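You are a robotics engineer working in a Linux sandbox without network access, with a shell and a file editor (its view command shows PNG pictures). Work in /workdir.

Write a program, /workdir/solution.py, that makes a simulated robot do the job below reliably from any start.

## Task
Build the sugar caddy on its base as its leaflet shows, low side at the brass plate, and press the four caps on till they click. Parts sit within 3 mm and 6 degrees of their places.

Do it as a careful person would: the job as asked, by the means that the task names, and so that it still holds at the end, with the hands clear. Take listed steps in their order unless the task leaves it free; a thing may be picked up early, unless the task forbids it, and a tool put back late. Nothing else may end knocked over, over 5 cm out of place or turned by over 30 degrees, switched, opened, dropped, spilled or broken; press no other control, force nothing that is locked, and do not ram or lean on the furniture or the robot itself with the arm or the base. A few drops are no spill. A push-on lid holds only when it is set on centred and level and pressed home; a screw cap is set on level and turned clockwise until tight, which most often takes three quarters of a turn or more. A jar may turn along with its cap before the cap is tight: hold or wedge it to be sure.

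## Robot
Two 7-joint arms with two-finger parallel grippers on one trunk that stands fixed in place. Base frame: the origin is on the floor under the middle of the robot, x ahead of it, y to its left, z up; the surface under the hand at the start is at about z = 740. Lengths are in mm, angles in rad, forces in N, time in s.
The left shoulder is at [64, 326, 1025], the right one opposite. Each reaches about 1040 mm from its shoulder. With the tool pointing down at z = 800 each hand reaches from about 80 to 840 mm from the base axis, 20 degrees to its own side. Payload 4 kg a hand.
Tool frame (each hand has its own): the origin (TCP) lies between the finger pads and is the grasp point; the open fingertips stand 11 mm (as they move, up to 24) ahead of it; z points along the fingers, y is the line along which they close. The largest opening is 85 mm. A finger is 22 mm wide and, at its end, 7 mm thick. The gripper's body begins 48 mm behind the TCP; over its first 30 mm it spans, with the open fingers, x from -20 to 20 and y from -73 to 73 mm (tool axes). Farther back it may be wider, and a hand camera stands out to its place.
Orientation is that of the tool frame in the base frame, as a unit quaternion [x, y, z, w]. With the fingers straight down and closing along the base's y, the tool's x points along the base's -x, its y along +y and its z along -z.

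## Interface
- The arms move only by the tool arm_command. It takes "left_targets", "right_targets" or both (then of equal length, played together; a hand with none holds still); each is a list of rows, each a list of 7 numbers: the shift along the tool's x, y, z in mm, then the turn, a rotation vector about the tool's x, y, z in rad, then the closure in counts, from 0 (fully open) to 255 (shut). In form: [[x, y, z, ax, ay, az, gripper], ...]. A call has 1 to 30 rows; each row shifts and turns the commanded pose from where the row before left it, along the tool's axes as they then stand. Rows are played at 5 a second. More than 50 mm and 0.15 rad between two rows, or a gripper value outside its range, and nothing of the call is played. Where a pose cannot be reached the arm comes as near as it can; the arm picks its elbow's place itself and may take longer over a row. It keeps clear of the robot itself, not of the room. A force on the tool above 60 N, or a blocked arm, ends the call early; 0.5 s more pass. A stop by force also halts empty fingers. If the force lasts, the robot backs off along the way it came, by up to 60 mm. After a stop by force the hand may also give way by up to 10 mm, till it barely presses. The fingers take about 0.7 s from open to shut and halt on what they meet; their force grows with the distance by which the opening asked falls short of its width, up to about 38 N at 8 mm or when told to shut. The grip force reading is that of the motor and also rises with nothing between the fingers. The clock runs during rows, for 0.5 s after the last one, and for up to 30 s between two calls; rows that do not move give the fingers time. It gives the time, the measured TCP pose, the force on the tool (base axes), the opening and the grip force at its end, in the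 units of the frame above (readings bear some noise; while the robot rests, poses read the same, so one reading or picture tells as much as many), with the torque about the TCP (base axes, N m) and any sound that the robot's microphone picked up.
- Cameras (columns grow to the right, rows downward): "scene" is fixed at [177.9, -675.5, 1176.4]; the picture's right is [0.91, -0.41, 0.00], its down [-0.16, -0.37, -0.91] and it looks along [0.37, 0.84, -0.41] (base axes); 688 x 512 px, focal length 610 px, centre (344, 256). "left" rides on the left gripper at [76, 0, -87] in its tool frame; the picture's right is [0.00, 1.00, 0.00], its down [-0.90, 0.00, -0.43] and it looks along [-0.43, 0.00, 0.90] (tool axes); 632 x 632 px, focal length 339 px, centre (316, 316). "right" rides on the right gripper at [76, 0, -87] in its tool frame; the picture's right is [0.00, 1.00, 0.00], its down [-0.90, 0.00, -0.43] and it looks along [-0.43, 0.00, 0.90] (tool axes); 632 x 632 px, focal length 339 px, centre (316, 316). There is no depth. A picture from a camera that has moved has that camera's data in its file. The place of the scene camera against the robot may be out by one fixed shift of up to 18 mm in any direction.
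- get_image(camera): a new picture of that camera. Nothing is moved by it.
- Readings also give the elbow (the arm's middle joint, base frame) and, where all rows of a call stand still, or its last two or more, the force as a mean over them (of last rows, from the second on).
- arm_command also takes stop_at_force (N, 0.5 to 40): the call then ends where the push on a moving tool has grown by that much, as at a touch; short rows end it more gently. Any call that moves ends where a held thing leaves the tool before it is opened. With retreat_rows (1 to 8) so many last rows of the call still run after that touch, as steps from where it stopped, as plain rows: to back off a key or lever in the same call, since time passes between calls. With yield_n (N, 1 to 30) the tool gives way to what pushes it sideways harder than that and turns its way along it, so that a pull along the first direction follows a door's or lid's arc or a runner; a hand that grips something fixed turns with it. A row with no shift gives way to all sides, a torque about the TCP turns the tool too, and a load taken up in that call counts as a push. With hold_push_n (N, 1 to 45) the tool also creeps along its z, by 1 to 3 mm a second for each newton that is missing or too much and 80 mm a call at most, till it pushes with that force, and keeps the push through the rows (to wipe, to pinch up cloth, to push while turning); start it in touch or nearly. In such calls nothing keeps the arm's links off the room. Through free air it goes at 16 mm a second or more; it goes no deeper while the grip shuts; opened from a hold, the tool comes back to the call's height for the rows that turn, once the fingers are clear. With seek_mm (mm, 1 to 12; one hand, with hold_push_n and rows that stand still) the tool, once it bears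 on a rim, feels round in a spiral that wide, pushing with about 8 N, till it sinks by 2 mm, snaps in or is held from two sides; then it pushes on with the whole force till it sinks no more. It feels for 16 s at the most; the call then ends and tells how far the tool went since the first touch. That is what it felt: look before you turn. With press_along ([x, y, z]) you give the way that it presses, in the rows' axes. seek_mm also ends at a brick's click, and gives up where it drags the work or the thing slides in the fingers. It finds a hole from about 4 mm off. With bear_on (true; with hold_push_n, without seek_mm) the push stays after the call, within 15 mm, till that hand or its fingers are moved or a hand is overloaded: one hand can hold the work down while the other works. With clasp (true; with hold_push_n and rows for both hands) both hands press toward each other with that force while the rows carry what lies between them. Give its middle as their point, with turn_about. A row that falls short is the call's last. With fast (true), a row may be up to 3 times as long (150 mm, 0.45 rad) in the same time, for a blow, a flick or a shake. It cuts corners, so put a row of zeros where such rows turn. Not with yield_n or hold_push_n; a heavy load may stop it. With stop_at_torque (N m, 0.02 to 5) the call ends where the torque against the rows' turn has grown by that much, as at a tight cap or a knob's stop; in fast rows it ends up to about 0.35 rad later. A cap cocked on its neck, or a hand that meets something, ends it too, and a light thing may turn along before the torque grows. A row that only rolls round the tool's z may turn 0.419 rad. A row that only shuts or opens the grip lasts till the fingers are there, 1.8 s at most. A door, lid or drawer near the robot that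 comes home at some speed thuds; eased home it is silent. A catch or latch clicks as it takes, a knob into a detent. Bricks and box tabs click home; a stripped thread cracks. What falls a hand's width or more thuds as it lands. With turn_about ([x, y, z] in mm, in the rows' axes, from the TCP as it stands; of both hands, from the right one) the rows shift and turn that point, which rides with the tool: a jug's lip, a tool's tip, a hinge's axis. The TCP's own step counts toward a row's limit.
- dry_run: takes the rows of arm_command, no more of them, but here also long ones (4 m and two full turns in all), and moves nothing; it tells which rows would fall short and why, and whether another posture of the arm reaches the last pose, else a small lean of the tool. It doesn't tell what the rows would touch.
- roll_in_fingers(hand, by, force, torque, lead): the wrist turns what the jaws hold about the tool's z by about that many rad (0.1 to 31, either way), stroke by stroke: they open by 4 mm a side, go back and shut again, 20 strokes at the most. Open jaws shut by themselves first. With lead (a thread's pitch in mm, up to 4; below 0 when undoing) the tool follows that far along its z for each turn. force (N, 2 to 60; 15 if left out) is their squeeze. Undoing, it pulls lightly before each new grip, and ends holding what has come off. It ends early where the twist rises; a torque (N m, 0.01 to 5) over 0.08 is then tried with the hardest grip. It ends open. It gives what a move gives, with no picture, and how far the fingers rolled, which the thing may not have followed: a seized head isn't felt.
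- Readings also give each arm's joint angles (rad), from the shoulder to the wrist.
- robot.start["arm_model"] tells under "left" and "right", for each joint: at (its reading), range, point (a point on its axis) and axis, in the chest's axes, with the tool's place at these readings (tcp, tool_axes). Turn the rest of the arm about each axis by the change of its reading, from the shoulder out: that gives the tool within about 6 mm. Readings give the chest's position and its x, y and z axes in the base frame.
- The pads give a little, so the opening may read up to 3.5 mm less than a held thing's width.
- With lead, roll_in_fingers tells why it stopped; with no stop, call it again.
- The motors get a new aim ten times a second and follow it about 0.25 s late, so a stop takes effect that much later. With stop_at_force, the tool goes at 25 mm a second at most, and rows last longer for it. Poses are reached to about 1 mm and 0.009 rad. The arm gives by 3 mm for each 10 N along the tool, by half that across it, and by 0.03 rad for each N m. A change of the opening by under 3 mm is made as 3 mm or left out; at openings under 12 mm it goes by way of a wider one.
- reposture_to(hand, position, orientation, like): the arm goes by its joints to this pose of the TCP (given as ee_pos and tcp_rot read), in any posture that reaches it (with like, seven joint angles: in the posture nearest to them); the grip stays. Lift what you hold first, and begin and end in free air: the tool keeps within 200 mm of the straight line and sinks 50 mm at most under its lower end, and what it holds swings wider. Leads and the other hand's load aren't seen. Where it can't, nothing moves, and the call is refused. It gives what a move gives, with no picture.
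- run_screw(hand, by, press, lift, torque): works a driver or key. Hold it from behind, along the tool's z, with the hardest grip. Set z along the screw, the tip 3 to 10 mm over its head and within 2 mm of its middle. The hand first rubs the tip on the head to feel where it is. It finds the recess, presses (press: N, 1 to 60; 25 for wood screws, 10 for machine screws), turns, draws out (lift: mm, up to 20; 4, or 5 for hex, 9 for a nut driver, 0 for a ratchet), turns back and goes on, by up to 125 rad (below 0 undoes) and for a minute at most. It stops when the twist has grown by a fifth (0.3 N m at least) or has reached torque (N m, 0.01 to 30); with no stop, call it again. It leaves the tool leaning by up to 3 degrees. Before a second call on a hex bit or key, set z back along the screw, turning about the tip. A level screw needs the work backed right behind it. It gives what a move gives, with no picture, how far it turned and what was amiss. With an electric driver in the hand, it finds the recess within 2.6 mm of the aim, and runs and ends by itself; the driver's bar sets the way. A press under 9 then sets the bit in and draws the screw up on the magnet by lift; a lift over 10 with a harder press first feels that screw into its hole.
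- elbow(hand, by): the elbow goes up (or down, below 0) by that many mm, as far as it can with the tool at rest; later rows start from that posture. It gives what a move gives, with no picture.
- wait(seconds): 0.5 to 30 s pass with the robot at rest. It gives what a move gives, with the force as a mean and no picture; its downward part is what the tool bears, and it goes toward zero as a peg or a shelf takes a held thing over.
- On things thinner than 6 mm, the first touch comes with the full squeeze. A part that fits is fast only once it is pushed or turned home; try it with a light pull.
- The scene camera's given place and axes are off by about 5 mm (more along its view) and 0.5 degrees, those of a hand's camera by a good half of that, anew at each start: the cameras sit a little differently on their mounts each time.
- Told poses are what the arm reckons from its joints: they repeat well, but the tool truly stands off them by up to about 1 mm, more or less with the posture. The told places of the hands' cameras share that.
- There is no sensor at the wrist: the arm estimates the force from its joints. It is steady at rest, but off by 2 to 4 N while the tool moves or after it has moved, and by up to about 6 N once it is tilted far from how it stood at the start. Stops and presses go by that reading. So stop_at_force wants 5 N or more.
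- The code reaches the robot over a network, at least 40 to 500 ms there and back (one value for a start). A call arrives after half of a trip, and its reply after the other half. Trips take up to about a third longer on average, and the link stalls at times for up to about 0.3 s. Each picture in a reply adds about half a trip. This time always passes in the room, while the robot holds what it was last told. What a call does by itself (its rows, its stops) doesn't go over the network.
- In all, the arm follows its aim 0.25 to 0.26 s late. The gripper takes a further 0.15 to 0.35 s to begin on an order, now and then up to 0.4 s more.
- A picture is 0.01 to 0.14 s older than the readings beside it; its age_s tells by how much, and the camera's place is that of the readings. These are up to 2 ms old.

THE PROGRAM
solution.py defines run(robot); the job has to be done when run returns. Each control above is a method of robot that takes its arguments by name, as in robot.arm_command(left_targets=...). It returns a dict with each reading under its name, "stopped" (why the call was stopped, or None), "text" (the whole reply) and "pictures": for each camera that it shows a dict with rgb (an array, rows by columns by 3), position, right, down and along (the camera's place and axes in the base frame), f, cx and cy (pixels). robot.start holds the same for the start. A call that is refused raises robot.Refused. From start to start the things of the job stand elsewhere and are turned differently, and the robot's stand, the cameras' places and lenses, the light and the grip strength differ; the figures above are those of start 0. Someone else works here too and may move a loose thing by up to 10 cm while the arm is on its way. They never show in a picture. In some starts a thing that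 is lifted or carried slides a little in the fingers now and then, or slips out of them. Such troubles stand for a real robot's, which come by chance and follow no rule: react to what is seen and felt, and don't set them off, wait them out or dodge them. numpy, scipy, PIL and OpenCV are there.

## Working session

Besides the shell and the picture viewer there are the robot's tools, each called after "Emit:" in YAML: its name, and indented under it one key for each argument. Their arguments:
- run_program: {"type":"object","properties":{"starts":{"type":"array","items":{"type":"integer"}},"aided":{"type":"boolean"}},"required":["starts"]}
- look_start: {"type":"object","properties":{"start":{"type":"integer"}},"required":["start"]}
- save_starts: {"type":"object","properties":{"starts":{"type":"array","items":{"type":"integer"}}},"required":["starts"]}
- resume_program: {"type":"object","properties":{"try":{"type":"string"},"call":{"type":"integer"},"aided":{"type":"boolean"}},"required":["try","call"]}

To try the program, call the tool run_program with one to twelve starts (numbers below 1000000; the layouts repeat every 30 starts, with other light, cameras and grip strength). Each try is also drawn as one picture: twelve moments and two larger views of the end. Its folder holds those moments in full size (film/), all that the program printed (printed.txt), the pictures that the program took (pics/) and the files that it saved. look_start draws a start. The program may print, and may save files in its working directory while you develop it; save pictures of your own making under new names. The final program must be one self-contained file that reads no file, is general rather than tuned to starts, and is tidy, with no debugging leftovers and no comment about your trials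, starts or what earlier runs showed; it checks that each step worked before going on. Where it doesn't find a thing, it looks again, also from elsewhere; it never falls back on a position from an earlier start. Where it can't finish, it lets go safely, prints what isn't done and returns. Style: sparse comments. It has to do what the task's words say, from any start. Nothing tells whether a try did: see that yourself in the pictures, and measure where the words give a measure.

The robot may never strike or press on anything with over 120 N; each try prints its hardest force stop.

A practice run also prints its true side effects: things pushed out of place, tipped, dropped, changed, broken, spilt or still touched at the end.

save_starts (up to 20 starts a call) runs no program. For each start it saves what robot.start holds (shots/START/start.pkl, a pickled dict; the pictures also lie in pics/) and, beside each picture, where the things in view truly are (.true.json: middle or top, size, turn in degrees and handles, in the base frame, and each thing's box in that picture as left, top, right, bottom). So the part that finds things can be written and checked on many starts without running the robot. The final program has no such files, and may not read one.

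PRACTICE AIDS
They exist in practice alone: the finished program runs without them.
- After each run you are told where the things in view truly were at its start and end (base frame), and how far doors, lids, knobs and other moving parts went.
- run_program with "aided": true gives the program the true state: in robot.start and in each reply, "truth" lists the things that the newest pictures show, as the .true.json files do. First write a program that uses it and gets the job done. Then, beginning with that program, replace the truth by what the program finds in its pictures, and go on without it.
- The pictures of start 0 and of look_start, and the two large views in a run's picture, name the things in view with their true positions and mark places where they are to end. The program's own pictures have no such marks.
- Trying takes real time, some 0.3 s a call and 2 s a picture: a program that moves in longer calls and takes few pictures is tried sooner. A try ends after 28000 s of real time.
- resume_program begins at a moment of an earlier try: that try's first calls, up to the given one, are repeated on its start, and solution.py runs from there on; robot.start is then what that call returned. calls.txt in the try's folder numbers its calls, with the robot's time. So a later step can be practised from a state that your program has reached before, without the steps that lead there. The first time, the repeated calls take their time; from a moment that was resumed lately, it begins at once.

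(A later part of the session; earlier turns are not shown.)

```bash
cd /workdir && cat src/80_job.py
```

```text
# ---------------------------------------------------------------- the job

SURVEY = ((420, 480), (480, 240), (400, 0))
ROUGH = (3.5, 3.5, 1.2, 0.002, 0.002, 0.012)
CLOSE = (0.8, 0.8, 0.6, 0.001, 0.001, 0.002)


class Job:
    def __init__(self, robot):
        self.robot = robot
        self.hands = [Hand(robot, "left"), Hand(robot, "right")]
        self.base = Body("base", SHAPES["base"], np.eye(4))
        self.built, self.loose, self.racks, self.parked = [], [], [], []
        self.rack_x = 400.0
        self.plan, self.failed, self.setbacks, self.tall_caps = None, [], 0, 0
        self.missed, self.lost_at = [], np.array([400.0, 0.0])
        self.worker = self.hands[0]
        self.found = self.looked_over = False

    @property
    def caddy(self):
        return [self.base] + self.built

    @property
    def scene(self):
        return self.caddy + self.racks + self.loose + [hand.load for hand in self.hands if hand.load]

    @property
    def posts(self):
        return [body for body in self.built if "post" in body.name]

    @property
    def nearest_hands(self):
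        return sorted(self.hands, key=lambda hand: hand in self.parked)

    # ------------------------------------------------------------ moving

    def routes(self, hand, T):
        if hand.load:
            heights = relief([body for body in self.scene if body is not hand.load]) + SKIM
        for turn in hand.turns(T):
            if hand.load:
                yield from low_routes(hand, T, turn, heights, self.base, self.rack_x)
            yield from high_routes(hand, T, turn, self.rack_x)

    def drive(self, hand, T, onward=None):
        """Takes the hand to T, if there is a way there, and one from there to the onward pose."""
        for path in self.routes(hand, T):
            if hand.reaches(path + [T if onward is None else onward]):
                self.parked = [other for other in self.parked if other is not hand]
                self.check(hand, hand.play(path))
                return norm(hand.T[:3, 3] - T[:3, 3]) < 8
        return False

    def travel(self, hand, T, onward=None):
        """Drives with the other hand out of the way, and starts afresh where the elbow has wandered."""
        for other in self.hands:
            if other is not hand or abs(hand.joints[2]) > 1.3 and not hand.load:
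                self.park(other)
        if self.drive(hand, T, onward):
            return True
        if hand in self.parked or abs(hand.joints[2]) < (1.3 if hand.load else 0.7):
            return False
        self.park(hand)
        return self.drive(hand, T, onward)

    def check_load(self, hand):
        if hand.load and not hand.feels(hand.width):
            raise Setback(f"the {hand.load.name} slipped out of the fingers")

    def check(self, hand, reply):
        self.check_load(hand)
        if reply["stopped"]:
            raise Setback(f"the {hand.side} hand was {reply['stopped']}")

    def park(self, hand):
        if hand in self.parked:
            return
        T = tool_pose((330, 540 * hand.sign, 1060), PI + 0.6 * hand.sign)
        there = self.drive(hand, T)
        if not there:
            hand.line(at_height(hand.T, max(hand.T[2, 3], 1060)))
        if not there or abs(hand.joints[2]) > 0.5:
            note("reposture", hand.side, there, np.array(hand.joints[:3]))  # DEV
            self.check(hand, hand.reposture(T))
        self.parked.append(hand)

    def look_from(self, hand, poses):
        """A picture from the first of the poses that the hand can reach, or None."""
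        for T in poses:
            if room_behind(apply(T, hand_points(hand.opening)), self.rack_x) > -10 and self.travel(hand, T):
                return hand.look()
        return None

    # ------------------------------------------------------------ finding the kit

    def survey(self, attempt):
        """Pictures of the whole table; later attempts take them from other places."""
        views = []
        for hand in self.nearest_hands:
            if not hand.load:
                hand.grip(85)
            for x, y in SURVEY:
                p = (x + 50 * np.sin(2.1 * attempt), (y + 60 * np.sin(4.4 * attempt)) * hand.sign, 1150)
                views.append(self.look_from(hand, [camera_over(p, -hand.sign * PI / 2, t) for t in (0, 0.2)]))
        return [view for view in views if view]

    def scan(self, p, height, spread):
        """Four pictures of the place p from the corners of a square, all taken with the same bearing."""
        for hand in sorted(self.hands, key=lambda hand: (bool(hand.load), -hand.sign * (p[1] - self.base.T[1, 3]))):
            if not hand.load:
                hand.grip(85)
            for heading, tilt in itertools.product((-hand.sign * PI / 2, PI, 0), (0, 0.25)):
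                frame = shift(p[0], p[1], TABLE + height, heading)
                poses = [camera_over(apply(frame, (x - (0.12 - tilt) * height, y, 0)), heading, tilt)
                         for x, y in box(-spread, spread, -spread, spread)]
                room = min(room_behind(apply(T, hand_points(85)), self.rack_x) for T in poses)
                if max(map(hand.strain, poses)) < 1.5 and room > -10 and (first := self.look_from(hand, poses[:1])):
                    views = [first]
                    for T in poses[1:]:
                        self.check(hand, hand.line(T, step=30))
                        views.append(hand.look())
                    return views
        return []

    def calibrate(self, hand, views):
        """Works out how the hand's camera sits on its mount, from pictures of the base taken all round."""
        x, y = self.base.T[:2, 3]
        views = [view for view in views if view.hand is hand]
        for heading, z in ((-hand.sign * PI / 2, 1010), (PI, 1060), (hand.sign * PI / 2, 1030)):
            p = np.array([x - 50 * np.cos(heading), y - 50 * np.sin(heading), z])
            views.append(self.look_from(hand, [camera_over(p - (back, 0, 0), heading, 0.15) for back in (0, 60, 120)]))
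        sightings = []
        for view in filter(None, views):
            base = Body("base", SHAPES["base"], self.base.T)
            fit_edges([view], [base], [], base.T, (5, 5, 4, 0.008, 0.008, 0.015))
            fit = fit_edges([view], [base], [], base.T, (5, 5, 5, 0.02, 0.02, 0.02), search=False)
            note("sight", fit.count, fit.support)  # DEV
            if fit.count > 200 and fit.support > 0.6:
                spread = np.linalg.inv(fit.info / 2 + 1e-4 * np.eye(6)) + np.diag([0.4] * 3 + [0.001] * 3) ** 2
                sightings.append((view.told, inv(view.T) @ base.T, np.linalg.inv(np.linalg.cholesky(spread))))

        def misfit(v):
            T = levelled(self.base.T, TABLE + BASE_THICK) @ shift(*v[6:])
            return np.concatenate([W @ untwist(inv(T) @ told @ twist(v[:6]) @ seen) for told, seen, W in sightings]
                                  + [v / (3, 3, 3, 0.006, 0.006, 0.006, 50, 50, 0.5, 1)])

        best = least_squares(misfit, np.zeros(10), loss="soft_l1", x_scale=[1, 1, 1] + [0.003] * 3 + [1, 1, 1, 0.003])
        note("lens", hand.side, len(sightings), best.x, best.cost)  # DEV
        if len(sightings) < 4 or best.cost > 6 * len(sightings):
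            raise Setback(f"the {hand.side} camera's pictures of the base do not agree")
        hand.lens = twist(best.x[:6])
        self.base.T = levelled(self.base.T, TABLE + BASE_THICK) @ shift(*best.x[6:8], 0, best.x[9])

    def find_kit(self, attempt):
        views = self.survey(attempt)
        self.loose, self.racks = [], []
        if find_base(views, self.caddy, [], np.radians(np.arange(-180, 0, 3))) < 0.4:
            raise Setback("the base was not found")
        self.rack_x = max(self.rack_x, self.base.T[0, 3] - 20)
        for hand in self.nearest_hands:
            self.calibrate(hand, views)
        for view in views:
            view.T = view.told @ view.hand.lens
        for names in RACKS:
            bodies, support = find_rack(views, names, self.scene)
            note("rack", support, bodies[0].T[:3, 3])  # DEV
            if support < 0.55:
                raise Setback("a rack was not found")
            self.racks.append(bodies[0])
            self.loose += bodies[1:]
        self.rack_x = max(rack.T[0, 3] for rack in self.racks)
        self.find_small_parts(views)
        if self.missing():
            raise Setback("not found: " + ", ".join(self.missing()))
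        self.find_plate()

    def find_again(self, attempt):
        """Looks for everything that is loose, after something has moved."""
        views = self.survey(attempt)
        before, others = self.base.T, self.racks + [body for body in self.loose if width_of(body.name) == THICK]
        support = best_fit(nearest(views, before[:3, 3]), self.caddy, others, [before], ROUGH)
        note("base again", support)  # DEV
        if support < 0.6:
            support = find_base(views, self.caddy, others, yaw_of(before) + np.radians(np.arange(-75, 76, 3)))
            note("base moved", support, untwist(inv(before) @ self.base.T))  # DEV
        if support < 0.5:
            move_bodies(self.caddy, before @ inv(self.base.T))
            raise Setback("the base was not found")
        for body in [body for body in self.loose if width_of(body.name) > THICK]:
            near, probe = nearest(views, body.T[:3, 3]), Body(body.name, body.shape, body.T)
            if near and fit_freely(near, probe, [b for b in self.scene if b is not body], 0.7).support < 0.65:
                note("gone", body.name, body.T[:3, 3])  # DEV
                self.loose.remove(body)
        self.find_small_parts(views)
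        self.search()

    def missing(self):
        names = [name for name, places, _ in STEPS for _ in places]
        for body in self.scene:
            if body.name in names:
                names.remove(body.name)
        return names

    def add_loose(self, part):
        """Takes note of a loose part; a cap is taken for the tall post's one if that has gone astray."""
        part.for_tall_post = part.name == "cap" and sum(body.for_tall_post for body in self.scene) < self.tall_caps
        self.loose.append(part)

    def find_small_parts(self, views):
        """Finds the posts and caps that stand upright."""
        on_base = functools.partial(find_posts, base=self.base)
        for find, kind in ((find_posts, "post"), (on_base, "post"), (find_caps, "cap")):
            wanted = sum(kind in name for name in self.missing())
            for support, body in find(views, self.scene, wanted) if wanted else ():
                note("found", body.name, support, body.T[:3, 3], np.degrees(yaw_of(body.T)))  # DEV
                free = gaps(apply(body.T, [(0, 0, 10)]), self.scene, 10)[0] > 8
                if body.name in self.missing() and support > (0.75 if self.found else 0.6) and free:
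                    self.add_loose(body)

    def search(self):
        """Goes over the table for fallen parts, till none is missing that the present step needs."""
        tiles = itertools.product((max(self.rack_x - 230, 330), self.rack_x - 40), range(-480, 641, 160))
        tiles, mistaken = [self.lost_at] + sorted(tiles, key=lambda p: norm((p - self.lost_at) * (1.5, 1))), []
        while due := [name for name, _, _ in self.open_steps()[:1] if name in self.missing()]:
            if not tiles:
                raise Setback(f"a {due[0]} was not found")
            views = self.scan(tiles.pop(0), 300, 28)
            cloud = edge_cloud(views, self.scene, self.rack_x)
            note("tile", len(views), len(cloud))  # DEV
            for name in sorted(self.missing(), key=lambda name: -np.prod(SHAPES[name].high)) if views else ():
                for _ in range(2):
                    poses = guess_fallen(views, cloud[gaps(cloud, self.loose + mistaken, 7) > 6], name, self.scene)
                    if not poses or self.examine(name, poses):
                        break
                    mistaken.append(Body(name, SHAPES[name], poses[0]))

    def examine(self, name, poses):
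        """Looks closely at what may be a fallen part; if it is one, takes note of how it lies."""
        p = middle_of(Body(name, SHAPES[name], poses[0]))[:3, 3]
        views = self.scan(p, 270, 65) or self.scan(p, 300, 28)
        support, body = settle_fallen(views, name, poses, self.scene) if views else (0, None)
        note("fallen", name, support, body and middle_of(body)[:3, 3], body and np.degrees(np.arccos(body.T[2, 2])))  # DEV
        if support < 0.72 or gaps(middle_of(body)[None, :3, 3], self.scene, 3)[0] < 2:
            return False
        body.T = shift(z=max(0, TABLE - lowest(body))) @ body.T
        corners = apply(body.T, body.shape.corners)
        floor = min((TABLE, RACK_FLOOR, TABLE + BASE_THICK), key=lambda z: abs(z - body.T[2, 3]))
        for place in (T @ twin for kind, places, _ in self.open_steps()[:1] if kind == name
                      for T in places for twin in twins(name)):
            if norm(apply(self.base.T @ place, body.shape.corners) - corners).max() < 3.5:
                body.T, body.place = self.base.T @ place, place
                self.built.append(body)
                return True
        body.fallen = norm(apply(levelled(body.T, floor), body.shape.corners) - corners).max() > 4
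        if not body.fallen:
            body.T = levelled(body.T, floor)
        self.add_loose(body)
        return True

    def find_plate(self):
        """Looks at the long face nearer the robot, and turns the base's frame so that the plate is at its -y."""
        if self.base.T[0, 1] < 0:
            self.base.T = self.base.T @ shift(yaw=PI)
        for hand, along in itertools.product(self.nearest_hands, (0, 70, -70)):
            view = self.look_from(hand, [camera_over(apply(self.base.T, (along, -out, 265)), way * PI / 2, 0.15)
                                         for out in (215, 185) for way in (-hand.sign, hand.sign)])
            if view:
                self.see_caddy(view, ROUGH)
                contrast = plate_contrast(view, self.base.T, self.loose)
                note("plate", contrast)  # DEV
                if contrast is not None and not 0.03 < contrast < 0.08:
                    self.base.T = self.base.T @ shift(yaw=PI * (contrast < 0.05))
                    return
        raise Setback("the brass plate was not seen")

    # ------------------------------------------------------------ close looks

    def see_caddy(self, view, sigma):
        if sigma is ROUGH:
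            move_bodies(self.caddy, levelled(self.base.T, TABLE + BASE_THICK) @ inv(self.base.T))
        before = self.base.T
        fit = fit_edges([view], self.caddy, self.scene, before, sigma)
        note("caddy", fit.support, fit.count, fit.move)  # DEV
        if fit.support < 0.6:
            move_bodies(self.caddy, before @ inv(self.base.T))
            raise Setback("the base is not where it was")

    def overview(self, hand):
        """Locates the caddy, and each post in its socket, from above."""
< truncated lines 292-595 >
...leg[0], default=(np.inf, None))
        note("relay", plan.cost, cost)  # DEV
        if cost + 3 > plan.cost:
            return False
        self.plan = first
        self.pick(first)
        self.plan = None
        if not self.set_down(first.hand, first.place):
            raise Rethink(f"the spot for the {part.name} is out of reach")
        return True

    def build(self, name, places, entry):
        """Fits one part."""
        if not any(hand.load for hand in self.hands):
            self.plan = self.choose(name, places)
            if self.plan.cost > 6 and width_of(name) > THICK and self.relay(self.plan):
                self.plan = self.choose(name, places)
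            note("=====", name, self.plan.hand.side, self.plan.cost, self.plan.part.T[:3, 3], self.plan.place[:3, 3], tilt_of(self.plan.grasp))  # DEV
            self.pick(self.plan)
        plan, hand, part = self.plan, self.plan.hand, self.plan.part
        hand.heard = ""
        if width_of(name) == THICK:
            if not self.travel(hand, at_height(self.aim(plan), CLEAR_Z + 10) @ inv(hand.hold)):
                raise Setback(f"the place of the {name} is out of reach")
            self.see_load(hand, self.overview(hand), 0.3, 4)
        self.insert(plan, entry)
        part.T, part.place = self.aim(plan), plan.place
        part.checked, part.clicked = False, hand.hears("snap", "click")
        self.built.append(part)
        self.plan, self.worker = None, hand
        self.release(hand)

    def misfit(self, views, part, rise=0.0):
        """How the part, raised by so much, agrees with the pictures."""
        probe = Body(part.name, part.shape, shift(z=rise) @ part.T)
        fit = fit_edges(views, [probe], [body for body in self.scene if body is not part], probe.T,
                        (0.8, 0.8, 2, 0.01, 0.01, 0.01))
        note("placed", part.name, rise, fit.support, fit.count, fit.move)  # DEV
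        return fit

    def look_round(self, p):
        """Pictures of the caddy from round about the point p, their poses put right by the caddy itself."""
        views = self.scan(p, 330, 55) or self.scan(p, 330, 28) or [self.overview(self.worker)]
        self.see_caddy(views[0], ROUGH)
        for view in views[1:]:
            before = self.base.T
            self.see_caddy(view, CLOSE)
            view.T = before @ inv(self.base.T) @ view.T
            move_bodies(self.caddy, before @ inv(self.base.T))
        return views

    def finish_cap(self, cap):
        """Clicks the cap home. One that will not stay down on a short post is taken off, for a tall post."""
        if cap.clicked:
            views = self.look_round(cap.T[:3, 3])
        else:
            high = self.press(cap, 52)
            cap.clicked = self.worker.hears("snap", "click")
            if high < -6:
                self.built.remove(cap)
                raise Setback("a cap is missing from its post")
            views = [self.worker.look()]
        rise, seated = top_of("tall post") - top_of("short post"), self.misfit(views, cap).support
        if cap.place[1, 3] < 0 and self.misfit(views, cap, rise).support > max(0.6, seated):
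            cap.clicked = cap.for_tall_post = True
            self.tall_caps = sum(body.for_tall_post for body in self.scene)
            seat, cap.T = cap.T, shift(z=rise) @ cap.T
            try:
                self.pull_off(cap)
            finally:
                cap.T = seat
        elif cap.clicked and seated > 0.6:
            cap.checked = True
        elif self.setbacks > 1:
            self.inspect([cap], views)
        else:
            raise Setback("a cap is not seen on its post" if cap.clicked else "a cap did not click")

    def inspect(self, parts, views):
        """Checks that the parts sit in their places, by eye and, in doubt, by pressing on them."""
        for part in parts:
            fit = self.misfit(views, part)
            if fit.count < 30 or fit.support < 0.6 or fit.move[2] > 2:
                high = self.press(part, 14)
                note("felt", high)  # DEV
                if abs(high) > 3.5:
                    self.built.remove(part)
                    raise Setback(f"the {part.name} does not sit in its place")
            part.checked = True

    # ------------------------------------------------------------ fallen parts

    def ways_on(self, part, hand, grasp, width):
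        """Ways to get a gripped part upright: cost, pose, and the plan of the hand that takes it over, if any."""
        scene, taker, ways = [body for body in self.scene if body is not part], self.hands[hand is self.hands[0]], []
        if width_of(part.name) > THICK:
            plans = [Plan(3 + cost, taker, part, G, None) for G, cost in grasps(part.name) if abs(tilt_of(G)) < 0.1]
            spots = free_spots(scene, self.rack_x)
            ways = [(cost, T, None) for cost, T in stands(hand, grasp, width, spots, scene, self.rack_x)]
        else:
            plans = self.plans([part], self.open_steps()[0][1], self.base.T) if part.fallen else []
            plans = [plan for plan in plans if plan.hand is taker][:12]
            ways = [(cost, T, None) for cost, T in free_slots(hand, grasp, width, self.racks, scene, self.rack_x)]
        heights = relief(scene) + SKIM
        for plan in plans if part.fallen else ():
            ways += [(plan.cost + cost, M, plan)
                     for cost, M in meetings(hand, grasp, width, plan, heights, self.rack_x)]
        return sorted(ways, key=lambda way: way[0] + self.misses(way[1] @ grasp))

    def misses(self, T):
        """What it costs that the hand has been to about this pose in vain."""
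        return 3 * sum(abs(untwist(inv(T) @ other) / np.repeat((15, 0.4), 3)).max() < 1 for other in self.missed)

    def catch(self, part):
        """Grips a fallen part in the way from which it is easiest to go on, and lifts it."""
        self.loose.remove(part)
        self.lost_at, ranked = middle_of(part)[:2, 3], []
        for cost, hand, grasp, width in catches(self.hands, part, self.scene, self.rack_x)[:120]:
            if len(ranked) > 2 and cost + 1 > sorted(way[0] for way in ranked)[1]:
                break
            ranked += [(cost + way[0] + self.misses(part.T @ grasp), hand, grasp, width)
                       for way in self.ways_on(part, hand, grasp, width)[:1]]
        for cost, hand, grasp, width in sorted(ranked, key=lambda way: way[0])[:10]:
            hand.grip(catch_width(width))
            if self.travel(hand, part.T @ grasp @ shift(z=-45), part.T @ grasp @ shift(z=-4)):
                break
        else:
            raise Setback(f"the fallen {part.name} cannot be gripped")
        note("===== catch", part.name, hand.side, cost, width, grasp[:3, 3], np.degrees(np.arccos(-(part.T @ grasp)[2, 2])))  # DEV
        self.missed.append(part.T @ grasp)
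        pivot = shift(*middle_of(part)[:3, 3])
        fit = fit_edges([hand.look()], [part], self.scene, pivot, (1.5, 1.5, 0.3, 0.002, 0.002, 0.02))
        note("see", fit.support, fit.count, fit.move)  # DEV
        if fit.support < 0.5:
            raise Setback(f"the fallen {part.name} is not where it was")
        T = part.T @ grasp
        hand.line(T @ shift(z=-35), step=4)
        hand.line(T, step=4, stop_at_force=9)
        if norm((hand.T - T)[:3, 3]) > 4:
            raise Setback(f"the fingers do not get round the fallen {part.name}")
        hand.grip(0)
        note("gripped", part.name, hand.opening, hand.force, untwist(inv(T) @ hand.T))  # DEV
        if not hand.feels(width):
            raise Setback(f"the fallen {part.name} is not between the fingers")
        x, _, z = (inv(hand.T) @ T)[:3, 3]
        hand.take(part, shift(x, 0, z) @ inv(grasp), width)
        self.check(hand, hand.line(shift(z=SKIM) @ hand.T, step=6, stop_at_force=20))

    def hand_over(self, giver, T, plan):
        """Holds the part out at T, for the other hand to take it from above; False if the hands cannot meet."""
        part, taker = giver.load, plan.hand
        taker.grip(open_width(part.name))
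        above = T @ shift(z=70) @ plan.grasp
        beside = shift(0, 110 * taker.sign, 30) @ above
        if not (self.travel(giver, T @ inv(giver.hold)) and self.drive(taker, beside, above)):
            return False
        views = []
        for rise in (70, 42):
            self.check(taker, taker.line(part.T @ shift(z=rise) @ plan.grasp, step=10, stop_at_force=12))
            views.append(taker.look())
            fit = fit_edges(views, [part], self.scene, giver.T, (2.5, 1, 3, 0.02, 0.04, 0.02))
            giver.hold = inv(giver.T) @ part.T
            note("offered", fit.support, fit.count, fit.move)  # DEV
        if fit.support < 0.45:
            raise Setback(f"the {part.name} is not seen in the other hand")
        taker.line(part.T @ shift(z=34) @ plan.grasp, step=4)
        self.check(taker, taker.line(part.T @ plan.grasp, step=4, stop_at_force=10))
        taker.grip(0)
        note("taken", taker.opening, taker.force, untwist(inv(part.T @ plan.grasp) @ taker.T))  # DEV
        if not taker.feels(width_of(part.name)):
            taker.grip(open_width(part.name))
            taker.line(above, step=10)
            raise Setback(f"the {part.name} was not handed over")
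        giver.load, part.fallen = None, False
        taker.take(part, inv(plan.grasp), width_of(part.name))
        giver.grip(catch_width(giver.width))
        giver.line(giver.T @ shift(z=-90), step=12)
        self.check(taker, taker.play([taker.T]))
        view = taker.look()
        if width_of(part.name) == THICK:
            self.take_board(taker, part, taker.hold, view, 1.5, 0.02)
        else:
            self.see_load(taker, view, 1.5, 1.5, 0.02)
            taker.first_hold = taker.hold
        self.plan = None if plan.place is None else plan
        return True

    def put_aside(self, hand):
        """Stands the held part somewhere free or, if it was picked up askew, lets the other hand take it."""
        for _, T, plan in self.ways_on(hand.load, hand, inv(hand.hold), hand.width)[:8]:
            note("aside", _, T[:3, 3], plan is not None)  # DEV
            self.missed.append(T @ inv(hand.hold))
            if self.hand_over(hand, T, plan) if plan else self.set_down(hand, T):
                return
        raise Rethink(f"the {hand.load.name} cannot be put down")

    def in_the_way(self, part):
        """Whether a fallen part is needed now, or is a small one that lies on the base."""
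        on_base = over(self.base, middle_of(part)[:3, 3], 15)
        return part.name == self.open_steps()[0][0] or on_base and width_of(part.name) > THICK

    # ------------------------------------------------------------ keeping at it

    def advance(self):
        """Does the next thing that is to be done; False if there is none."""
        unchecked = [part for part in self.built if not part.checked]
        caps = [part for part in unchecked if part.name == "cap"]
        holding = [hand for hand in self.hands if hand.load]
        fallen = [part for part in self.loose if part.fallen and self.in_the_way(part)]
        if holding and not self.plan:
            self.put_aside(holding[0])
        elif fallen and not holding:
            self.catch(fallen[0])
        elif caps:
            self.finish_cap(caps[0])
        elif unchecked:
            self.inspect(unchecked, [self.overview(self.worker)])
        elif self.open_steps():
            self.build(*self.open_steps()[0])
        elif not self.looked_over:
            self.inspect(list(self.built), self.look_round(self.base.T[:3, 3]))
            self.looked_over = True
        else:
            return False
        return True

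    def back_off(self):
        """After a setback: gives up the plan, lifts the hands clear and sees how a held part sits now."""
        self.failed += [self.plan] * bool(self.plan)
        self.plan = None
        for hand in sorted(self.hands, key=lambda hand: bool(hand.load)):
            if hand.load and hand.feels(hand.width):
                self.check(hand, hand.line(shift(z=SKIM) @ hand.T, step=8, stop_at_force=25))
                if not hand.load.fallen:
                    self.see_load(hand, hand.look(), 2, 8, 0.1)
            elif hand not in self.parked:
                if hand.load:
                    hand.load, self.lost_at = None, hand.T[:2, 3]
                hand.grip(min(max(hand.opening, hand.width) + 10, 85))
                if hand.T[2, 2] > -0.85:
                    hand.line(hand.T @ shift(z=-45), step=10)
                hand.line(at_height(hand.T, max(hand.T[2, 3], CLEAR_Z + 100)), step=10)
                if self.setbacks > 1:
                    self.park(hand)

    def work(self):
        """Goes on till all is done. After a setback it frees the hands and takes a fresh look at the table."""
        shaken, stale, best = False, False, -1
        while self.setbacks < 8:
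            try:
                if shaken:
                    self.back_off()
                shaken = False
                if not self.found:
                    self.find_kit(self.setbacks)
                    self.found, stale = True, False
                elif stale and (self.setbacks % 3 == 0 or not any(hand.load for hand in self.hands)):
                    self.find_again(self.setbacks)
                    stale = False
                if not self.advance():
                    return True
                done = sum(part.checked for part in self.built)
                if done > best:
                    self.setbacks, best = 0, done
            except (Setback, self.robot.Refused, ValueError, IndexError) as setback:
                print("Setback:", setback)
                note("SETBACK", setback, "" if isinstance(setback, Setback) else traceback.format_exc()[-700:])  # DEV
                self.setbacks += 1
                if isinstance(setback, Rethink):
                    self.plan = None
                else:
                    shaken = stale = True
        return False

    def lay_down(self, hand):
        """Lowers the held part on a free spot, whichever way up it is held, and lets go."""
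        for spot in free_spots([body for body in self.scene if body is not hand.load], self.rack_x):
            move = shift(*(spot - middle_of(hand.load)[:2, 3]), TABLE + 40 - lowest(hand.load))
            if self.travel(hand, move @ hand.T):
                break
        hand.line(shift(z=TABLE - lowest(hand.load)) @ hand.T, step=4, stop_at_force=7)
        self.release(hand)

    def leave(self):
        """Ends with both hands empty and clear of the table."""
        for hand in sorted(self.hands, key=lambda hand: not hand.load):
            with contextlib.suppress(Setback, self.robot.Refused):
                if hand.load and hand.feels(hand.width):
                    self.lay_down(hand)
            hand.load = None
            with contextlib.suppress(Setback, self.robot.Refused):
                self.park(hand)
```

```bash
cd /workdir && sed -n 288,600p src/80_job.py
```

```text
            raise Setback("the base is not where it was")

    def overview(self, hand):
        """Locates the caddy, and each post in its socket, from above."""
        heading, tilt, (x, y) = heading_of(hand.T), tilt_of(hand.T), self.base.T[:2, 3]
        lead = 40 - 230 * np.tan(0.44 - tilt) if tilt > 0.1 else -20
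        T = camera_over((x + lead * np.cos(heading), y + lead * np.sin(heading), TABLE + 325), heading, tilt)
        view = self.look_from(hand, [shift(*(share * (hand.T - T)[:2, 3])) @ T for share in (0, 0.3, 0.6, 1)])
        if view is None:
            raise Setback("the caddy cannot be looked at")
        self.see_caddy(view, ROUGH)
        for post in self.posts:
            before = post.T
            fit = fit_edges([view], [post], self.scene, before, (0.4, 0.4, 0.01, 1e-4, 1e-4, 0.01), search=False)
            if fit.count < 60 or fit.support < 0.55:
                post.T = before
        return view

    def see_load(self, hand, view, sideways, upward, tipping=0.004):
        """Measures how the part sits in the fingers; it may have slid down since it was gripped."""
        part, grasp, tried = hand.load, inv(hand.first_hold), []
        for slide in (0, 15) if upward > 2 and part.name != "cap" else (0,):
            part.T = view.tool @ hand.first_hold @ shift(z=-slide)
            pivot = part.T @ shift(*grasp[:3, 3], heading_of(grasp))
            fit = fit_edges([view], [part], self.scene, pivot, (sideways, 0.3, upward, 0.002, tipping, 0.002))
            note("load", slide, fit.support, fit.count, fit.move)  # DEV
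            tried.append((fit.support - slide / 300, part.T))
        part.T = max(tried, key=lambda t: t[0])[1]
        hand.hold = inv(view.tool) @ part.T

    def take_board(self, hand, board, hold, view, slack, tipping):
        """Measures a new hold on a board: first across it, then along it."""
        hand.take(board, hold, THICK)
        self.see_load(hand, view, 0.1, 0.6 * slack, tipping)
        fit_lengthwise(view, board, self.scene, 2 * slack, slack)
        hand.take(board, inv(view.tool) @ board.T, THICK)

    # ------------------------------------------------------------ handling

    def pick(self, plan):
        hand, part = plan.hand, plan.part
        others = [body for body in self.scene if body is not part]
        if hand_gap(part.T @ plan.grasp, hand_points(open_width(part.name)), others) < 0.3:
            part.fallen = True
            raise Rethink(f"there is no room round the {part.name}")
        hand.grip(open_width(part.name))
        depth = top_of(part.name) - apply(plan.grasp, (0, 0, 24))[2]
        if not self.travel(hand, shift(z=depth + 55) @ part.T @ plan.grasp, part.T @ plan.grasp):
            raise Setback(f"the {part.name} is out of reach")
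        for rise in (depth + 20, depth + 12):
            view, before = hand.look(), part.T
            if "post" in part.name:
                support = fit_post([view], part, self.scene)
            elif part.name == "cap":
                support = best_fit([view], [part], self.scene, [before], (5, 5, 0.6, 0.002, 0.002, 0.001))
            else:
                support = best_fit([view], [part], self.scene, [before], (0.2, 2, 0.6, 0.002, 0.002, 0.008))
                part.T = levelled(part.T, before[2, 3])
                fit_lengthwise(view, part, self.scene, 3)
            note("see", support, untwist(inv(before) @ part.T))  # DEV
            if support < 0.62:
                self.loose.remove(part)
                self.lost_at = before[:2, 3]
                raise Setback(f"the {part.name} is not where it was")
            part.T = levelled(part.T, before[2, 3])
            if part.name == "cap" and right_way_up([view], part, self.scene) < -0.3:
                part.T, part.fallen = part.T @ turned_over("cap"), True
                raise Rethink("a cap lies upside down")
            if abs(wrap(yaw_of(part.T) - yaw_of(before))) > 0.5:
                raise Rethink(f"the {part.name} faces another way")
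            self.check(hand, hand.line(shift(z=rise) @ part.T @ plan.grasp, step=12 if rise > depth + 15 else 4))
        T = part.T @ plan.grasp
        self.check(hand, hand.line(T, step=5, stop_at_force=9))
        hand.grip(0)
        note("gripped", part.name, hand.opening, hand.force, untwist(inv(T) @ hand.T))  # DEV
        self.loose.remove(part)
        if not hand.feels(width_of(part.name)):
            raise Setback(f"the {part.name} is not between the fingers")
        view = hand.look()
        if width_of(part.name) == THICK:
            off = untwist(inv(hand.T) @ T) * (1, 0, 1, 0, 1, 0)
            self.take_board(hand, part, twist(off) @ inv(plan.grasp), view, 0.5, 0.0005)
        else:
            hand.take(part, inv(plan.grasp) @ shift(z=T[2, 3] - hand.T[2, 3]), width_of(part.name))
            self.see_load(hand, view, 1.0, 0.3)
            hand.first_hold = hand.hold
        self.check(hand, hand.line(shift(z=SKIM) @ hand.T, step=8))

    def aim(self, plan):
        """The part's place on the base; boards and caps go where their posts really stand."""
        T = self.base.T @ plan.place
        if "board" in plan.part.name:
            grooves = np.vstack([apply(inv(T) @ post.T, [(11.5, 0, 60), (0, 11.5, 60)]) for post in self.posts])
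            a, b = sorted(grooves[np.argsort(abs(grooves[:, 1]))[:2]], key=lambda p: p[0])
            return T @ shift(*(a + b)[:2] / 2, 0, np.arctan2(*(b - a)[1::-1]))
        if plan.part.name == "cap":
            post = min(self.posts, key=lambda body: norm(body.T[:2, 3] - T[:2, 3]))
            return shift(*(apply(post.T, (0, 0, top_of(post.name))) - T[:3, 3])) @ T
        return T

    def align(self, plan, height, sideways):
        """Brings the part straight above its place, as the hand's camera sees the two."""
        hand, part = plan.hand, plan.part
        self.check(hand, hand.line(shift(z=height) @ self.aim(plan) @ inv(hand.hold), step=6))
        play = 0.5 if part.name == "cap" else 0.35 if "divider" in part.name else 0.25
        slack = np.array([play, play, 2.5, 0.007, 0.007, play / part.shape.high[0]])
        for turn in range(7):
            view = hand.look()
            self.see_caddy(view, CLOSE)
            self.see_load(hand, view, sideways, 4)
            goal = shift(z=height) @ self.aim(plan)
            move = np.r_[goal[:3, 3] - part.T[:3, 3], untwist(goal @ inv(part.T))[3:]]
            note("align", move)  # DEV
            move *= abs(move) > slack * (1 + 0.2 * turn)
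            if not move.any():
                break
            hand.trim(part.T[:3, 3], move * (0.8, 0.8, 1, 1, 1, 0.9))

    def insert(self, plan, entry):
        hand, part = plan.hand, plan.part
        T, thin = self.aim(plan) @ inv(hand.hold), width_of(part.name) == THICK
        if not self.travel(hand, shift(z=entry + (25 if thin else SKIM)) @ T, T):
            raise Setback(f"the place of the {part.name} is out of reach")
        for sideways in (0.15 if thin else 0.5, 1.0, 2.0):
            view = hand.look()
            self.see_caddy(view, ROUGH)
            self.see_load(hand, view, sideways, 4)
            self.align(plan, entry + (8 if thin else 4), sideways)
            seat = self.aim(plan)[2, 3]
            hand.line(shift(z=seat - 1.5 - part.T[2, 3]) @ hand.T, step=2.5, stop_at_force=7)
            left = part.T[2, 3] - seat
            note("down", left, hand.force)  # DEV
            self.check_load(hand)
            if left < min(entry / 2, 9):
                return
            hand.line(shift(z=entry + 15 - left) @ hand.T, step=4)
            if thin:
                self.see_load(hand, hand.look(), 2, 8, 0.1)
                if part.T[2, 2] < np.cos(0.025):
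                    raise Setback(f"the {part.name} caught on an edge and tipped in the fingers")
        raise Setback(f"the {part.name} does not go in")

    def release(self, hand):
        part, hand.load = hand.load, None
        hand.grip(open_width(part.name))
        hand.line(shift(z=45) @ hand.T, step=10)

    def set_down(self, hand, T):
        """Stands the held part on the table or in its rack; False if that is out of reach."""
        part = hand.load
        if not self.travel(hand, shift(z=SKIM) @ T @ inv(hand.hold), shift(z=8) @ T @ inv(hand.hold)):
            return False
        if width_of(part.name) == THICK:
            view, rack = hand.look(), min(self.racks, key=lambda body: norm(body.T[:3, 3] - T[:3, 3]))
            probe = Body("rack", rack.shape, rack.T)
            fit_edges([view], [probe], [b for b in self.scene if b is not rack], T, (1, 1, 0.5, 0.001, 0.001, 0.005))
            self.see_load(hand, view, 2, 4, 0.03)
            T = levelled(probe.T @ inv(rack.T) @ T, RACK_FLOOR)
            hand.line(shift(z=20) @ T @ inv(hand.hold), step=5)
        goal = T @ inv(hand.hold)
        goal = shift(z=max(-4, TABLE + 1.5 - apply(goal, hand_points(hand.opening))[:, 2].min())) @ goal
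        hand.line(goal, step=2.5, stop_at_force=16 if width_of(part.name) == THICK else 7)
        self.check_load(hand)
        note("set down", part.T[:3, 3] - T[:3, 3], hand.force)  # DEV
        if hand.T[2, 3] > goal[2, 3] + (10 if width_of(part.name) == THICK else 18):
            raise Setback(f"the {part.name} cannot be put down")
        self.release(hand)
        part.T, part.fallen = T, False
        self.loose.append(part)
        return True

    def come_over(self, top):
        """Brings shut fingers over a point, the working hand's if it can; returns the pose that bears on it."""
        hand = self.worker
        T = min((tips_on(top, heading_of(hand.T), tilt) for tilt in (0, tilt_of(hand.T))),
                key=lambda T: max(hand.strain(T), 0.5))
        if norm((hand.T - T)[:2, 3]) < 30:
            hand.grip(0)
            return T
        upper = hand_points(0)[hand_points(0)[:, 2] < -30][::3]
        poses = [tips_on(top, heading_of(hand.T) + k * PI / 4, tilt) for k in range(8) for tilt in (0, 0.25, -0.25)]
        costs = [pose_cost(T, upper, self.scene, self.rack_x) + 3 * abs(tilt_of(T)) for T in poses]
        ways = [(cost + other.strain(T) + abs(T - other.T)[:3, :3].max() / 4 + (other is not hand), other, T)
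                for cost, T in zip(costs, poses) for other in self.hands]
        for _, hand, T in sorted(ways, key=lambda way: way[0])[:8]:
            hand.grip(0)
            if self.travel(hand, shift(z=50) @ T, T):
                self.worker = hand
                return T
        raise Setback("a part cannot be reached to press on it")

    def press(self, part, force):
        """Presses on top of a fitted part, up to the force or a click; returns how much too high it was found."""
        top = apply(part.T, (0, 0, top_of(part.name)))
        if "post" in part.name:
            capped = any(norm(body.T[:3, 3] - top) < 5 for body in self.built)
            top = apply(part.T, (0, 0, top_of(part.name) + top_of("cap") if capped else part.shape.high[2]))
        T, hand = self.come_over(top), self.worker
        self.check(hand, hand.line(shift(z=12) @ T, step=8))
        hand.heard = ""
        hand.line(shift(z=-4) @ T, step=2.5, stop_at_force=6)
        while not hand.hears("snap", "click") and hand.force[2] < force and abs(hand.T[2, 3] - T[2, 3]) < 8:
            if hand.line(shift(z=-3.5) @ hand.T)["stopped"]:
                break
        note("pressed", hand.heard, hand.force, hand.T[:3, 3] - T[:3, 3])  # DEV
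        high = hand.T[2, 3] - T[2, 3]
        hand.line(shift(z=50 + 0.7 * hand.force[2]) @ hand.T, step=10)
        hand.grip(open_width("cap"))
        return high

    def hold_down(self, hand, T):
        """Leaves shut fingers bearing on something at T; tells whether they do."""
        hand.line(shift(z=-9) @ T, step=2.5, stop_at_force=6)
        if -6 < hand.T[2, 3] - T[2, 3] < 3:
            hand.play([hand.T] * 12, hold_push_n=42, press_along=(-hand.T[2, :3]).tolist(), bear_on=True)
        note("held", hand.force, hand.T[:3, 3] - T[:3, 3])  # DEV
        return hand.force[2] > 35 and hand.T[2, 3] > T[2, 3] - 7

    def tug(self, hand, T, cap):
        """Grips the cap at T and pulls till it pops off or slides out of the fingers."""
        hand.line(T, step=5, stop_at_force=9)
        hand.grip(0)
        hold = inv(hand.T) @ cap.T
        for _ in range(14):
            reply = hand.line(shift(z=4) @ hand.T)
            note("pulling", hand.T[:3, 3], hand.force, hand.opening)  # DEV
            if hand.hears("pop"):
                hand.take(cap, hold, width_of("cap"))
                return True
            if reply["stopped"] or hand.T[2, 3] > T[2, 3] + 12:
                break
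        hand.grip(open_width("cap"))
        return False

    def pull_off(self, cap):
        """Takes a cap off its short post; the other hand keeps the post down by way of the front board."""
        others = [body for body in self.scene if body is not cap]
        ways = pulling_plans(self.hands, cap, self.base.T, others, self.rack_x)
        for _, puller, A, holder, B in sorted(ways, key=lambda way: way[0] + self.misses(way[-1]) / 2)[:12]:
            back = shift(yaw=heading_of(B)) @ (-1, 0, 0, 0)
            near, far = (shift(*(back[:3] * out + (0, 0, up))) @ B for out, up in ((25, 25), (150, 120)))
            puller.grip(open_width("cap"))
            holder.grip(0)
            if self.travel(puller, shift(z=60) @ A) and self.drive(holder, far):
                break
        else:
            raise Setback("the cap cannot be pulled off")
        note("pull", puller.side, heading_of(A), heading_of(B), tilt_of(B), B[:3, 3])  # DEV
        before = cap.T
        fit_edges([puller.look()], [cap], self.scene, before, (1.5, 1.5, 0.5, 0.001, 0.001, 0.001))
        note("see", (cap.T - before)[:3, 3])  # DEV
        A = shift(*(cap.T - before)[:3, 3]) @ A
        self.check(puller, puller.line(A, step=5, stop_at_force=9))
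        self.check(holder, holder.line(near, step=25, stop_at_force=12))
        self.check(holder, holder.line(shift(z=8) @ B, step=6, stop_at_force=12))
        puller.heard = ""
        self.missed.append(B)
        if self.hold_down(holder, B) and any(self.tug(puller, shift(z=-z) @ A, cap) for z in (0, PULL_DEEPER)):
            self.built.remove(cap)
            self.missed.pop()
        holder.line(shift(z=0.7 * holder.force[2] + 5) @ holder.T, step=10)
        holder.line(shift(z=max(0, holder.force[2]) + 3) @ holder.T, step=10)
        holder.play(between(holder.T, near, step=12) + between(near, far, step=25))
        self.check(puller, puller.line(shift(z=45) @ puller.T, step=10))
        if not puller.load:
            raise Setback("the cap did not come off")

    # ------------------------------------------------------------ the steps

    def plans(self, parts, places, base):
        """The ways to bring a part to a place, with those that have failed before put last."""
        ways = plans(self.hands, parts, places, base, self.scene, self.rack_x)
        for plan, other in itertools.product(ways, self.failed):
            plan.cost += 4 * plan.resembles(other)
        return sorted(ways, key=lambda plan: plan.cost)

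    def open_steps(self):
        """The leaflet's steps that still have free places."""
        taken = [(body.name, body.place[:3, 3]) for body in self.built]
        steps = [(name, [T for T in places if not any(name == kind and norm(T[:3, 3] - p) < 1 for kind, p in taken)],
                  entry) for name, places, entry in STEPS]
        return [step for step in steps if step[1]]

    def choose(self, name, places):
        """The easiest way to the hardest place, so that it gets the first choice of parts."""
        parts = [body for body in self.loose if body.name == name and not body.fallen]
        if name == "cap":
            parts, places = caps_next(parts, places)
        else:
            usual = RACK_FLOOR if width_of(name) == THICK else TABLE
            parts = [part for part in parts if abs(part.T[2, 3] - usual) > 5] or parts
        if not parts:
            raise Setback(f"no {name} is at hand")
        ways = self.plans(parts, places, self.base.T)
        return max((next(plan for plan in ways if norm(plan.place[:3, 3] - place[:3, 3]) < 1) for place in places),
                   key=lambda plan: plan.cost)

    def relay(self, plan):
        """Moves a post or cap to a free spot if it is easier to fit from there; tells whether it did."""
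        part, others = plan.part, [body for body in self.scene if body is not plan.part]
        legs = []
        for spot in free_spots(others, self.rack_x):
            for T in (shift(*spot, TABLE, k * PI / 4) for k in range(1 if part.name == "cap" else 8)):
                onward = plans(self.hands, [Body(part.name, part.shape, T)], [plan.place], self.base.T, others,
                               self.rack_x)[0]
                first = self.plans([part], [T], np.eye(4))[0]
                legs.append((first.cost + onward.cost, first))
        cost, first = min(legs, key=lambda leg: leg[0], default=(np.inf, None))
        note("relay", plan.cost, cost)  # DEV
        if cost + 3 > plan.cost:
            return False
        self.plan = first
        self.pick(first)
```

```bash
cd /workdir && cat src/10_head.py src/20_shapes.py src/30_kit.py src/90_main.py
```

```text
"""Builds the sugar caddy. Lengths in mm, angles in rad, poses as 4x4 matrices in the base frame."""
import contextlib
import functools
import itertools

import cv2
import numpy as np
from scipy import ndimage
from scipy.optimize import least_squares
from scipy.spatial import cKDTree
from scipy.spatial.transform import Rotation

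PI = np.pi


# ---------------------------------------------------------------- poses

def pose(p=(0, 0, 0), rot=(0, 0, 0)):
    T = np.eye(4)
    T[:3, :3] = Rotation.from_rotvec(np.array(rot, float)).as_matrix()
    T[:3, 3] = p
    return T


def shift(x=0.0, y=0.0, z=0.0, yaw=0.0):
    return pose((x, y, z), (0, 0, yaw))


def twist(v):
    return pose(v[:3], v[3:])


def untwist(T):
    return np.r_[T[:3, 3], Rotation.from_matrix(T[:3, :3]).as_rotvec()]


def inv(T):
    out = np.eye(4)
    out[:3, :3] = T[:3, :3].T
    out[:3, 3] = -T[:3, :3].T @ T[:3, 3]
    return out


def apply(T, X):
    return np.asarray(X, float) @ T[:3, :3].T + T[:3, 3]


def yaw_of(T):
    return np.arctan2(T[1, 0], T[0, 0])


def levelled(T, z):
    return shift(T[0, 3], T[1, 3], z, yaw_of(T))


def wrap(a):
    return (a + PI) % (2 * PI) - PI


def norm(v):
    return np.linalg.norm(v, axis=-1)


def cross2(a, b):
    return a[..., 0] * b[..., 1] - a[..., 1] * b[..., 0]


# ---------------------------------------------------------------- shapes

class Shape:
    """A union of prisms (rings, low, high) along one axis, with sample points on its creases."""

    def __init__(self, prisms, axis=2, step=2.0, plain=()):
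        self.order = [0, 1, 2] if axis == 2 else [0, 2, 1] if axis == 1 else [1, 2, 0]
        self.prisms = []
        edges = []
        for k, (rings, lo, hi) in enumerate(list(prisms) + list(plain)):
            a = np.vstack(rings).astype(float)
            b = np.vstack([np.roll(r, -1, axis=0) for r in rings]).astype(float)
            self.prisms.append((a, b, lo, hi))
            if k < len(prisms):
                for p, q in zip(a, b):
                    edges += [((*p, lo), (*q, lo)), ((*p, hi), (*q, hi)), ((*p, lo), (*p, hi))]
        back = np.argsort(self.order)
        self.corners = np.vstack([np.c_[a, np.full(len(a), h)] for a, _, lo, hi in self.prisms
                                  for h in (lo, hi)])[:, back]
        self.low, self.high = self.corners.min(0), self.corners.max(0)
        self.points = self.dirs = self.out = np.zeros((0, 3))
        self.convex = np.zeros(0, bool)
        if edges:
            self.sample(np.array(edges)[..., back], step)

    def sample(self, edges, step):
        points, dirs = [], []
        for p, q in edges:
            length = norm(q - p)
            if length > 3.5:
                n = max(1, int((length - 2.4) / step + 0.5))
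                s = 1.2 + (np.arange(n) + 0.5) * (length - 2.4) / n
                points.append(p + s[:, None] * (q - p) / length)
                dirs.append(np.tile((q - p) / length, (n, 1)))
        points, dirs = np.vstack(points), np.vstack(dirs)
        u = np.cross(dirs, (0.31, 0.53, 0.79))
        u /= norm(u)[:, None]
        a = np.arange(24)[:, None, None] * PI / 12
        around = np.cos(a) * u + np.sin(a) * np.cross(dirs, u)
        solid = self.contains((points + 0.2 * around).reshape(-1, 3)).reshape(24, -1)
        share = solid.mean(0)
        keep = (abs(share - 0.5) > 0.1) & (share < 0.95)
        out = -(around * solid[..., None]).sum(0)[keep]
        self.points, self.dirs = points[keep], dirs[keep]
        self.out, self.convex = out / norm(out)[:, None], share[keep] < 0.5

    @staticmethod
    def in_rings(a, b, p):
        x, y = p[:, :1], p[:, 1:2]
        spans = (a[:, 1] > y) != (b[:, 1] > y)
        at = a[:, 0] + (y - a[:, 1]) * (b[:, 0] - a[:, 0]) / (b[:, 1] - a[:, 1] + 1e-12)
        return (spans & (x < at)).sum(1) % 2 == 1

    def contains(self, X):
        X = X[:, self.order]
        inside = np.zeros(len(X), bool)
        for a, b, lo, hi in self.prisms:
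            inside |= (X[:, 2] > lo) & (X[:, 2] < hi) & self.in_rings(a, b, X)
        return inside

    def distance(self, X):
        """How far each point lies outside the shape."""
        X, least = X[:, self.order], np.inf
        for a, b, lo, hi in self.prisms:
            w, e = X[:, None, :2] - a, b - a
            flat = norm(w - ((w * e).sum(-1) / (e * e).sum(-1)).clip(0, 1)[..., None] * e).min(1)
            along = np.maximum(np.maximum(lo - X[:, 2], X[:, 2] - hi), 0)
            least = np.minimum(least, np.hypot(flat * ~self.in_rings(a, b, X), along))
        return least

    def hides(self, eye, X):
        """Which lines of sight from eye to X pass through the shape."""
        d = X - eye + 1e-9
        t = (np.array([self.low, self.high])[:, None] - eye) / d
        near = np.flatnonzero(np.maximum(t.min(0).max(1), 0) < np.minimum(t.max(0).min(1), 1))
        eye, d = eye[self.order], d[near][:, self.order]
        hit = np.zeros(len(X), bool)
        for a, b, lo, hi in self.prisms if len(near) else ():
            t = np.sort((np.array([lo, hi]) - eye[2]) / d[:, 2:], axis=1).clip(0, 1)
            p, r = eye[:2] + t[:, :1] * d[:, :2], (t[:, 1:] - t[:, :1]) * d[:, :2]
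            w, e = a - p[:, None], b - a
            den = cross2(r[:, None], e) + 1e-12
            s, u = cross2(w, e) / den, cross2(w, r[:, None]) / den
            cuts = ((s >= 0) & (s <= 1) & (u >= 0) & (u <= 1)).any(1)
            hit[near] |= (t[:, 1] > t[:, 0]) & (cuts | self.in_rings(a, b, p))
        return hit

    def outline(self, eye):
        """Sample points, their directions and their outward directions."""
        return self.points - self.out * self.convex[:, None] * ROUNDING, self.dirs, self.out


class Turned(Shape):
    """A convex solid of revolution, given as (radius, height) pairs; its only edge is its silhouette."""

    def __init__(self, profile):
        radius, height = np.max(profile, axis=0)
        super().__init__([], plain=[([circle(radius - 1.5, 16)], 1, height - 2)])
        self.corners = np.vstack([np.c_[circle(r, 120), np.full(120, z)] for r, z in profile])
        self.low, self.high = self.corners.min(0), self.corners.max(0)

    def distance(self, X):
        return np.hypot(np.maximum(norm(X[:, :2]) - self.high[0], 0),
                        np.maximum(abs(X[:, 2] - self.high[2] / 2) - self.high[2] / 2, 0))

    def outline(self, eye):
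        ahead = (self.low + self.high) / 2 - eye
        ahead /= norm(ahead)
        u = np.cross(ahead, (0.79, 0.53, 0.31))
        across = np.array([u, np.cross(ahead, u)]) / norm(u)
        rays, out = self.corners - eye, circle(1, 60) @ across
        outermost = (rays @ out.T / (rays @ ahead)[:, None]).argmax(0)
        return self.corners[outermost], np.cross(ahead, out), out


def box(x0, x1, y0, y1):
    return np.array([(x0, y0), (x1, y0), (x1, y1), (x0, y1)], float)


def circle(r, n=12):
    a = np.arange(n) * 2 * PI / n
    return r * np.c_[np.cos(a), np.sin(a)]


# ---------------------------------------------------------------- the kit

TABLE, ROUNDING = 740.0, 0.15
HALF_X, HALF_Y = 118.0, 78.0
SOCKET, SOCKET_DEPTH, BASE_THICK = 29.2, 12.0, 20.0
NOTCH_X, NOTCH_Y, SLOT, THICK = 39.3, 26.0, 10.2, 9.0
RACK_FLOOR, RACK_PITCH = TABLE + 12, 48.0


def base_shape():
    rim, h = box(-140, 140, -100, 100), SOCKET / 2
    holes = [box(x - h, x + h, y - h, y + h) for x in (-HALF_X, HALF_X) for y in (-HALF_Y, HALF_Y)]
    return Shape([([rim], -BASE_THICK, -SOCKET_DEPTH), ([rim] + holes, -SOCKET_DEPTH, 0)], step=3.0)


def rack_shape():
    ribs = [box(-50, 50, y - 5.6, y + 5.6) for k in range(4) for y in (RACK_PITCH * k - 11.1, RACK_PITCH * k + 11.1)]
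    return Shape([([box(-55, 55, -22, 166)], -12, 0), (ribs, 0, 10)], step=6.0)


def post_shape(height):
    g = SLOT / 2
    grooved = [(-14, -14), (14, -14), (14, -g), (9, -g), (9, g), (14, g), (14, 14),
               (g, 14), (g, 9), (-g, 9), (-g, 14), (-14, 14)]
    return Shape([([box(-14, 14, -14, 14)], 0, SOCKET_DEPTH), ([np.array(grooved)], SOCKET_DEPTH, height)],
                 step=1.5, plain=[([circle(4.6)], height, height + 8.5)])


def top_line(half, height, slope, notches, floor):
    """A board's top edge from +x to -x, with chamfered notches."""
    g, c = SLOT / 2, 1.5
    line = [(half, height + slope * half)]
    for x in notches:
        line += [(x + g + c, height + slope * (x + g + c)), (x + g, height + slope * (x + g) - c), (x + g, floor),
                 (x - g, floor), (x - g, height + slope * (x - g) - c), (x - g - c, height + slope * (x - g - c))]
    return line + [(-half, height - slope * half)]


def foot_line(half, slots=(), depth=0.0):
    """A board's lower edge from -x to +x, with chamfered corners and slots."""
    g, c = SLOT / 2, 2.0
    line = [(-half, c), (c - half, 0)]
    for x in slots:
        line += [(x - g - c, 0), (x - g, c), (x - g, depth), (x + g, depth), (x + g, c), (x + g + c, 0)]
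    return line + [(half - c, 0), (half, c)]


def board(outline):
    return Shape([([np.array(outline, float)], -THICK / 2, THICK / 2)], axis=1)


SLOPE = 32 / (2 * HALF_Y)
SHAPES = {
    "base": base_shape(),
    "rack": rack_shape(),
    "short post": post_shape(64.0),
    "tall post": post_shape(96.0),
    "cap": Turned([(14, 0), (14.7, 1), (14.7, 9), (13.5, 12), (10, 14)]),
    "front board": board(foot_line(108.5) + top_line(108.5, 46, 0, (NOTCH_X, -NOTCH_X), 32)),
    "back board": board(foot_line(108.5) + top_line(108.5, 78, 0, (NOTCH_X, -NOTCH_X), 64)),
    "end board": board(foot_line(68.5) + top_line(68.5, 62, SLOPE, (NOTCH_Y, -NOTCH_Y), 36)),
    "long divider": board([(-122.5, 36), (-112.5, 36)] + foot_line(112.5) + [(112.5, 36), (122.5, 36)]
                          + top_line(122.5, 50, 0, (NOTCH_X, -NOTCH_X), 25)),
    "sloped divider": board([(-82.5, 32), (-72.5, 32)] + foot_line(72.5, (-NOTCH_Y, NOTCH_Y), 25)
                            + [(72.5, 61), (82.5, 61)] + top_line(82.5, 62, SLOPE, (), 0)),
}
RACKS = (("long divider", "back board", "long divider", "front board"),
         ("sloped divider", "end board", "sloped divider", "end board"))


def width_of(name):
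    return 30.0 if name == "cap" else 28.0 if "post" in name else THICK


def top_of(name, x=0.0):
    """The height of a part's top, dowel aside, at x along it."""
    if name in ("end board", "sloped divider"):
        return 62 + SLOPE * x
    return {"short post": 64.0, "tall post": 96.0}.get(name, SHAPES[name].high[2])


def corners(z_front, z_back, sides):
    """Poses at the base's corners, turned so that a post's grooves face its neighbours."""
    yaws = {(-1, -1): 0, (1, -1): PI / 2, (1, 1): PI, (-1, 1): -PI / 2}
    return [shift(x * HALF_X, y * HALF_Y, z_back if y > 0 else z_front, yaw)
            for (x, y), yaw in yaws.items() if y in sides]


# The leaflet's steps: a part, its places on the base (the plate is at -y), and the height at which it enters.
STEPS = (
    ("short post", corners(-SOCKET_DEPTH, -SOCKET_DEPTH, [-1]), SOCKET_DEPTH),
    ("tall post", corners(-SOCKET_DEPTH, -SOCKET_DEPTH, [1]), SOCKET_DEPTH),
    ("front board", [shift(y=-HALF_Y)], 52),
    ("back board", [shift(y=HALF_Y)], 84),
    ("end board", [shift(x=x, yaw=PI / 2) for x in (-HALF_X, HALF_X)], 84),
    ("long divider", [shift(y=y) for y in (-NOTCH_Y, NOTCH_Y)], 70),
    ("sloped divider", [shift(x=x, yaw=PI / 2) for x in (-NOTCH_X, NOTCH_X)], 78),
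    ("cap", corners(52, 84, [-1, 1]), 8),
)


def run(robot):
    job = Job(robot)
    done = job.work()
    job.leave()
    left = [f"{len(places)} x {name}" for name, places, _ in job.open_steps()]
    left += ["a cap's click" for part in job.built if part.name == "cap" and not part.clicked]
    if left or not done:
        print("Not done:", ", ".join(left or ["the last checks"]))
```

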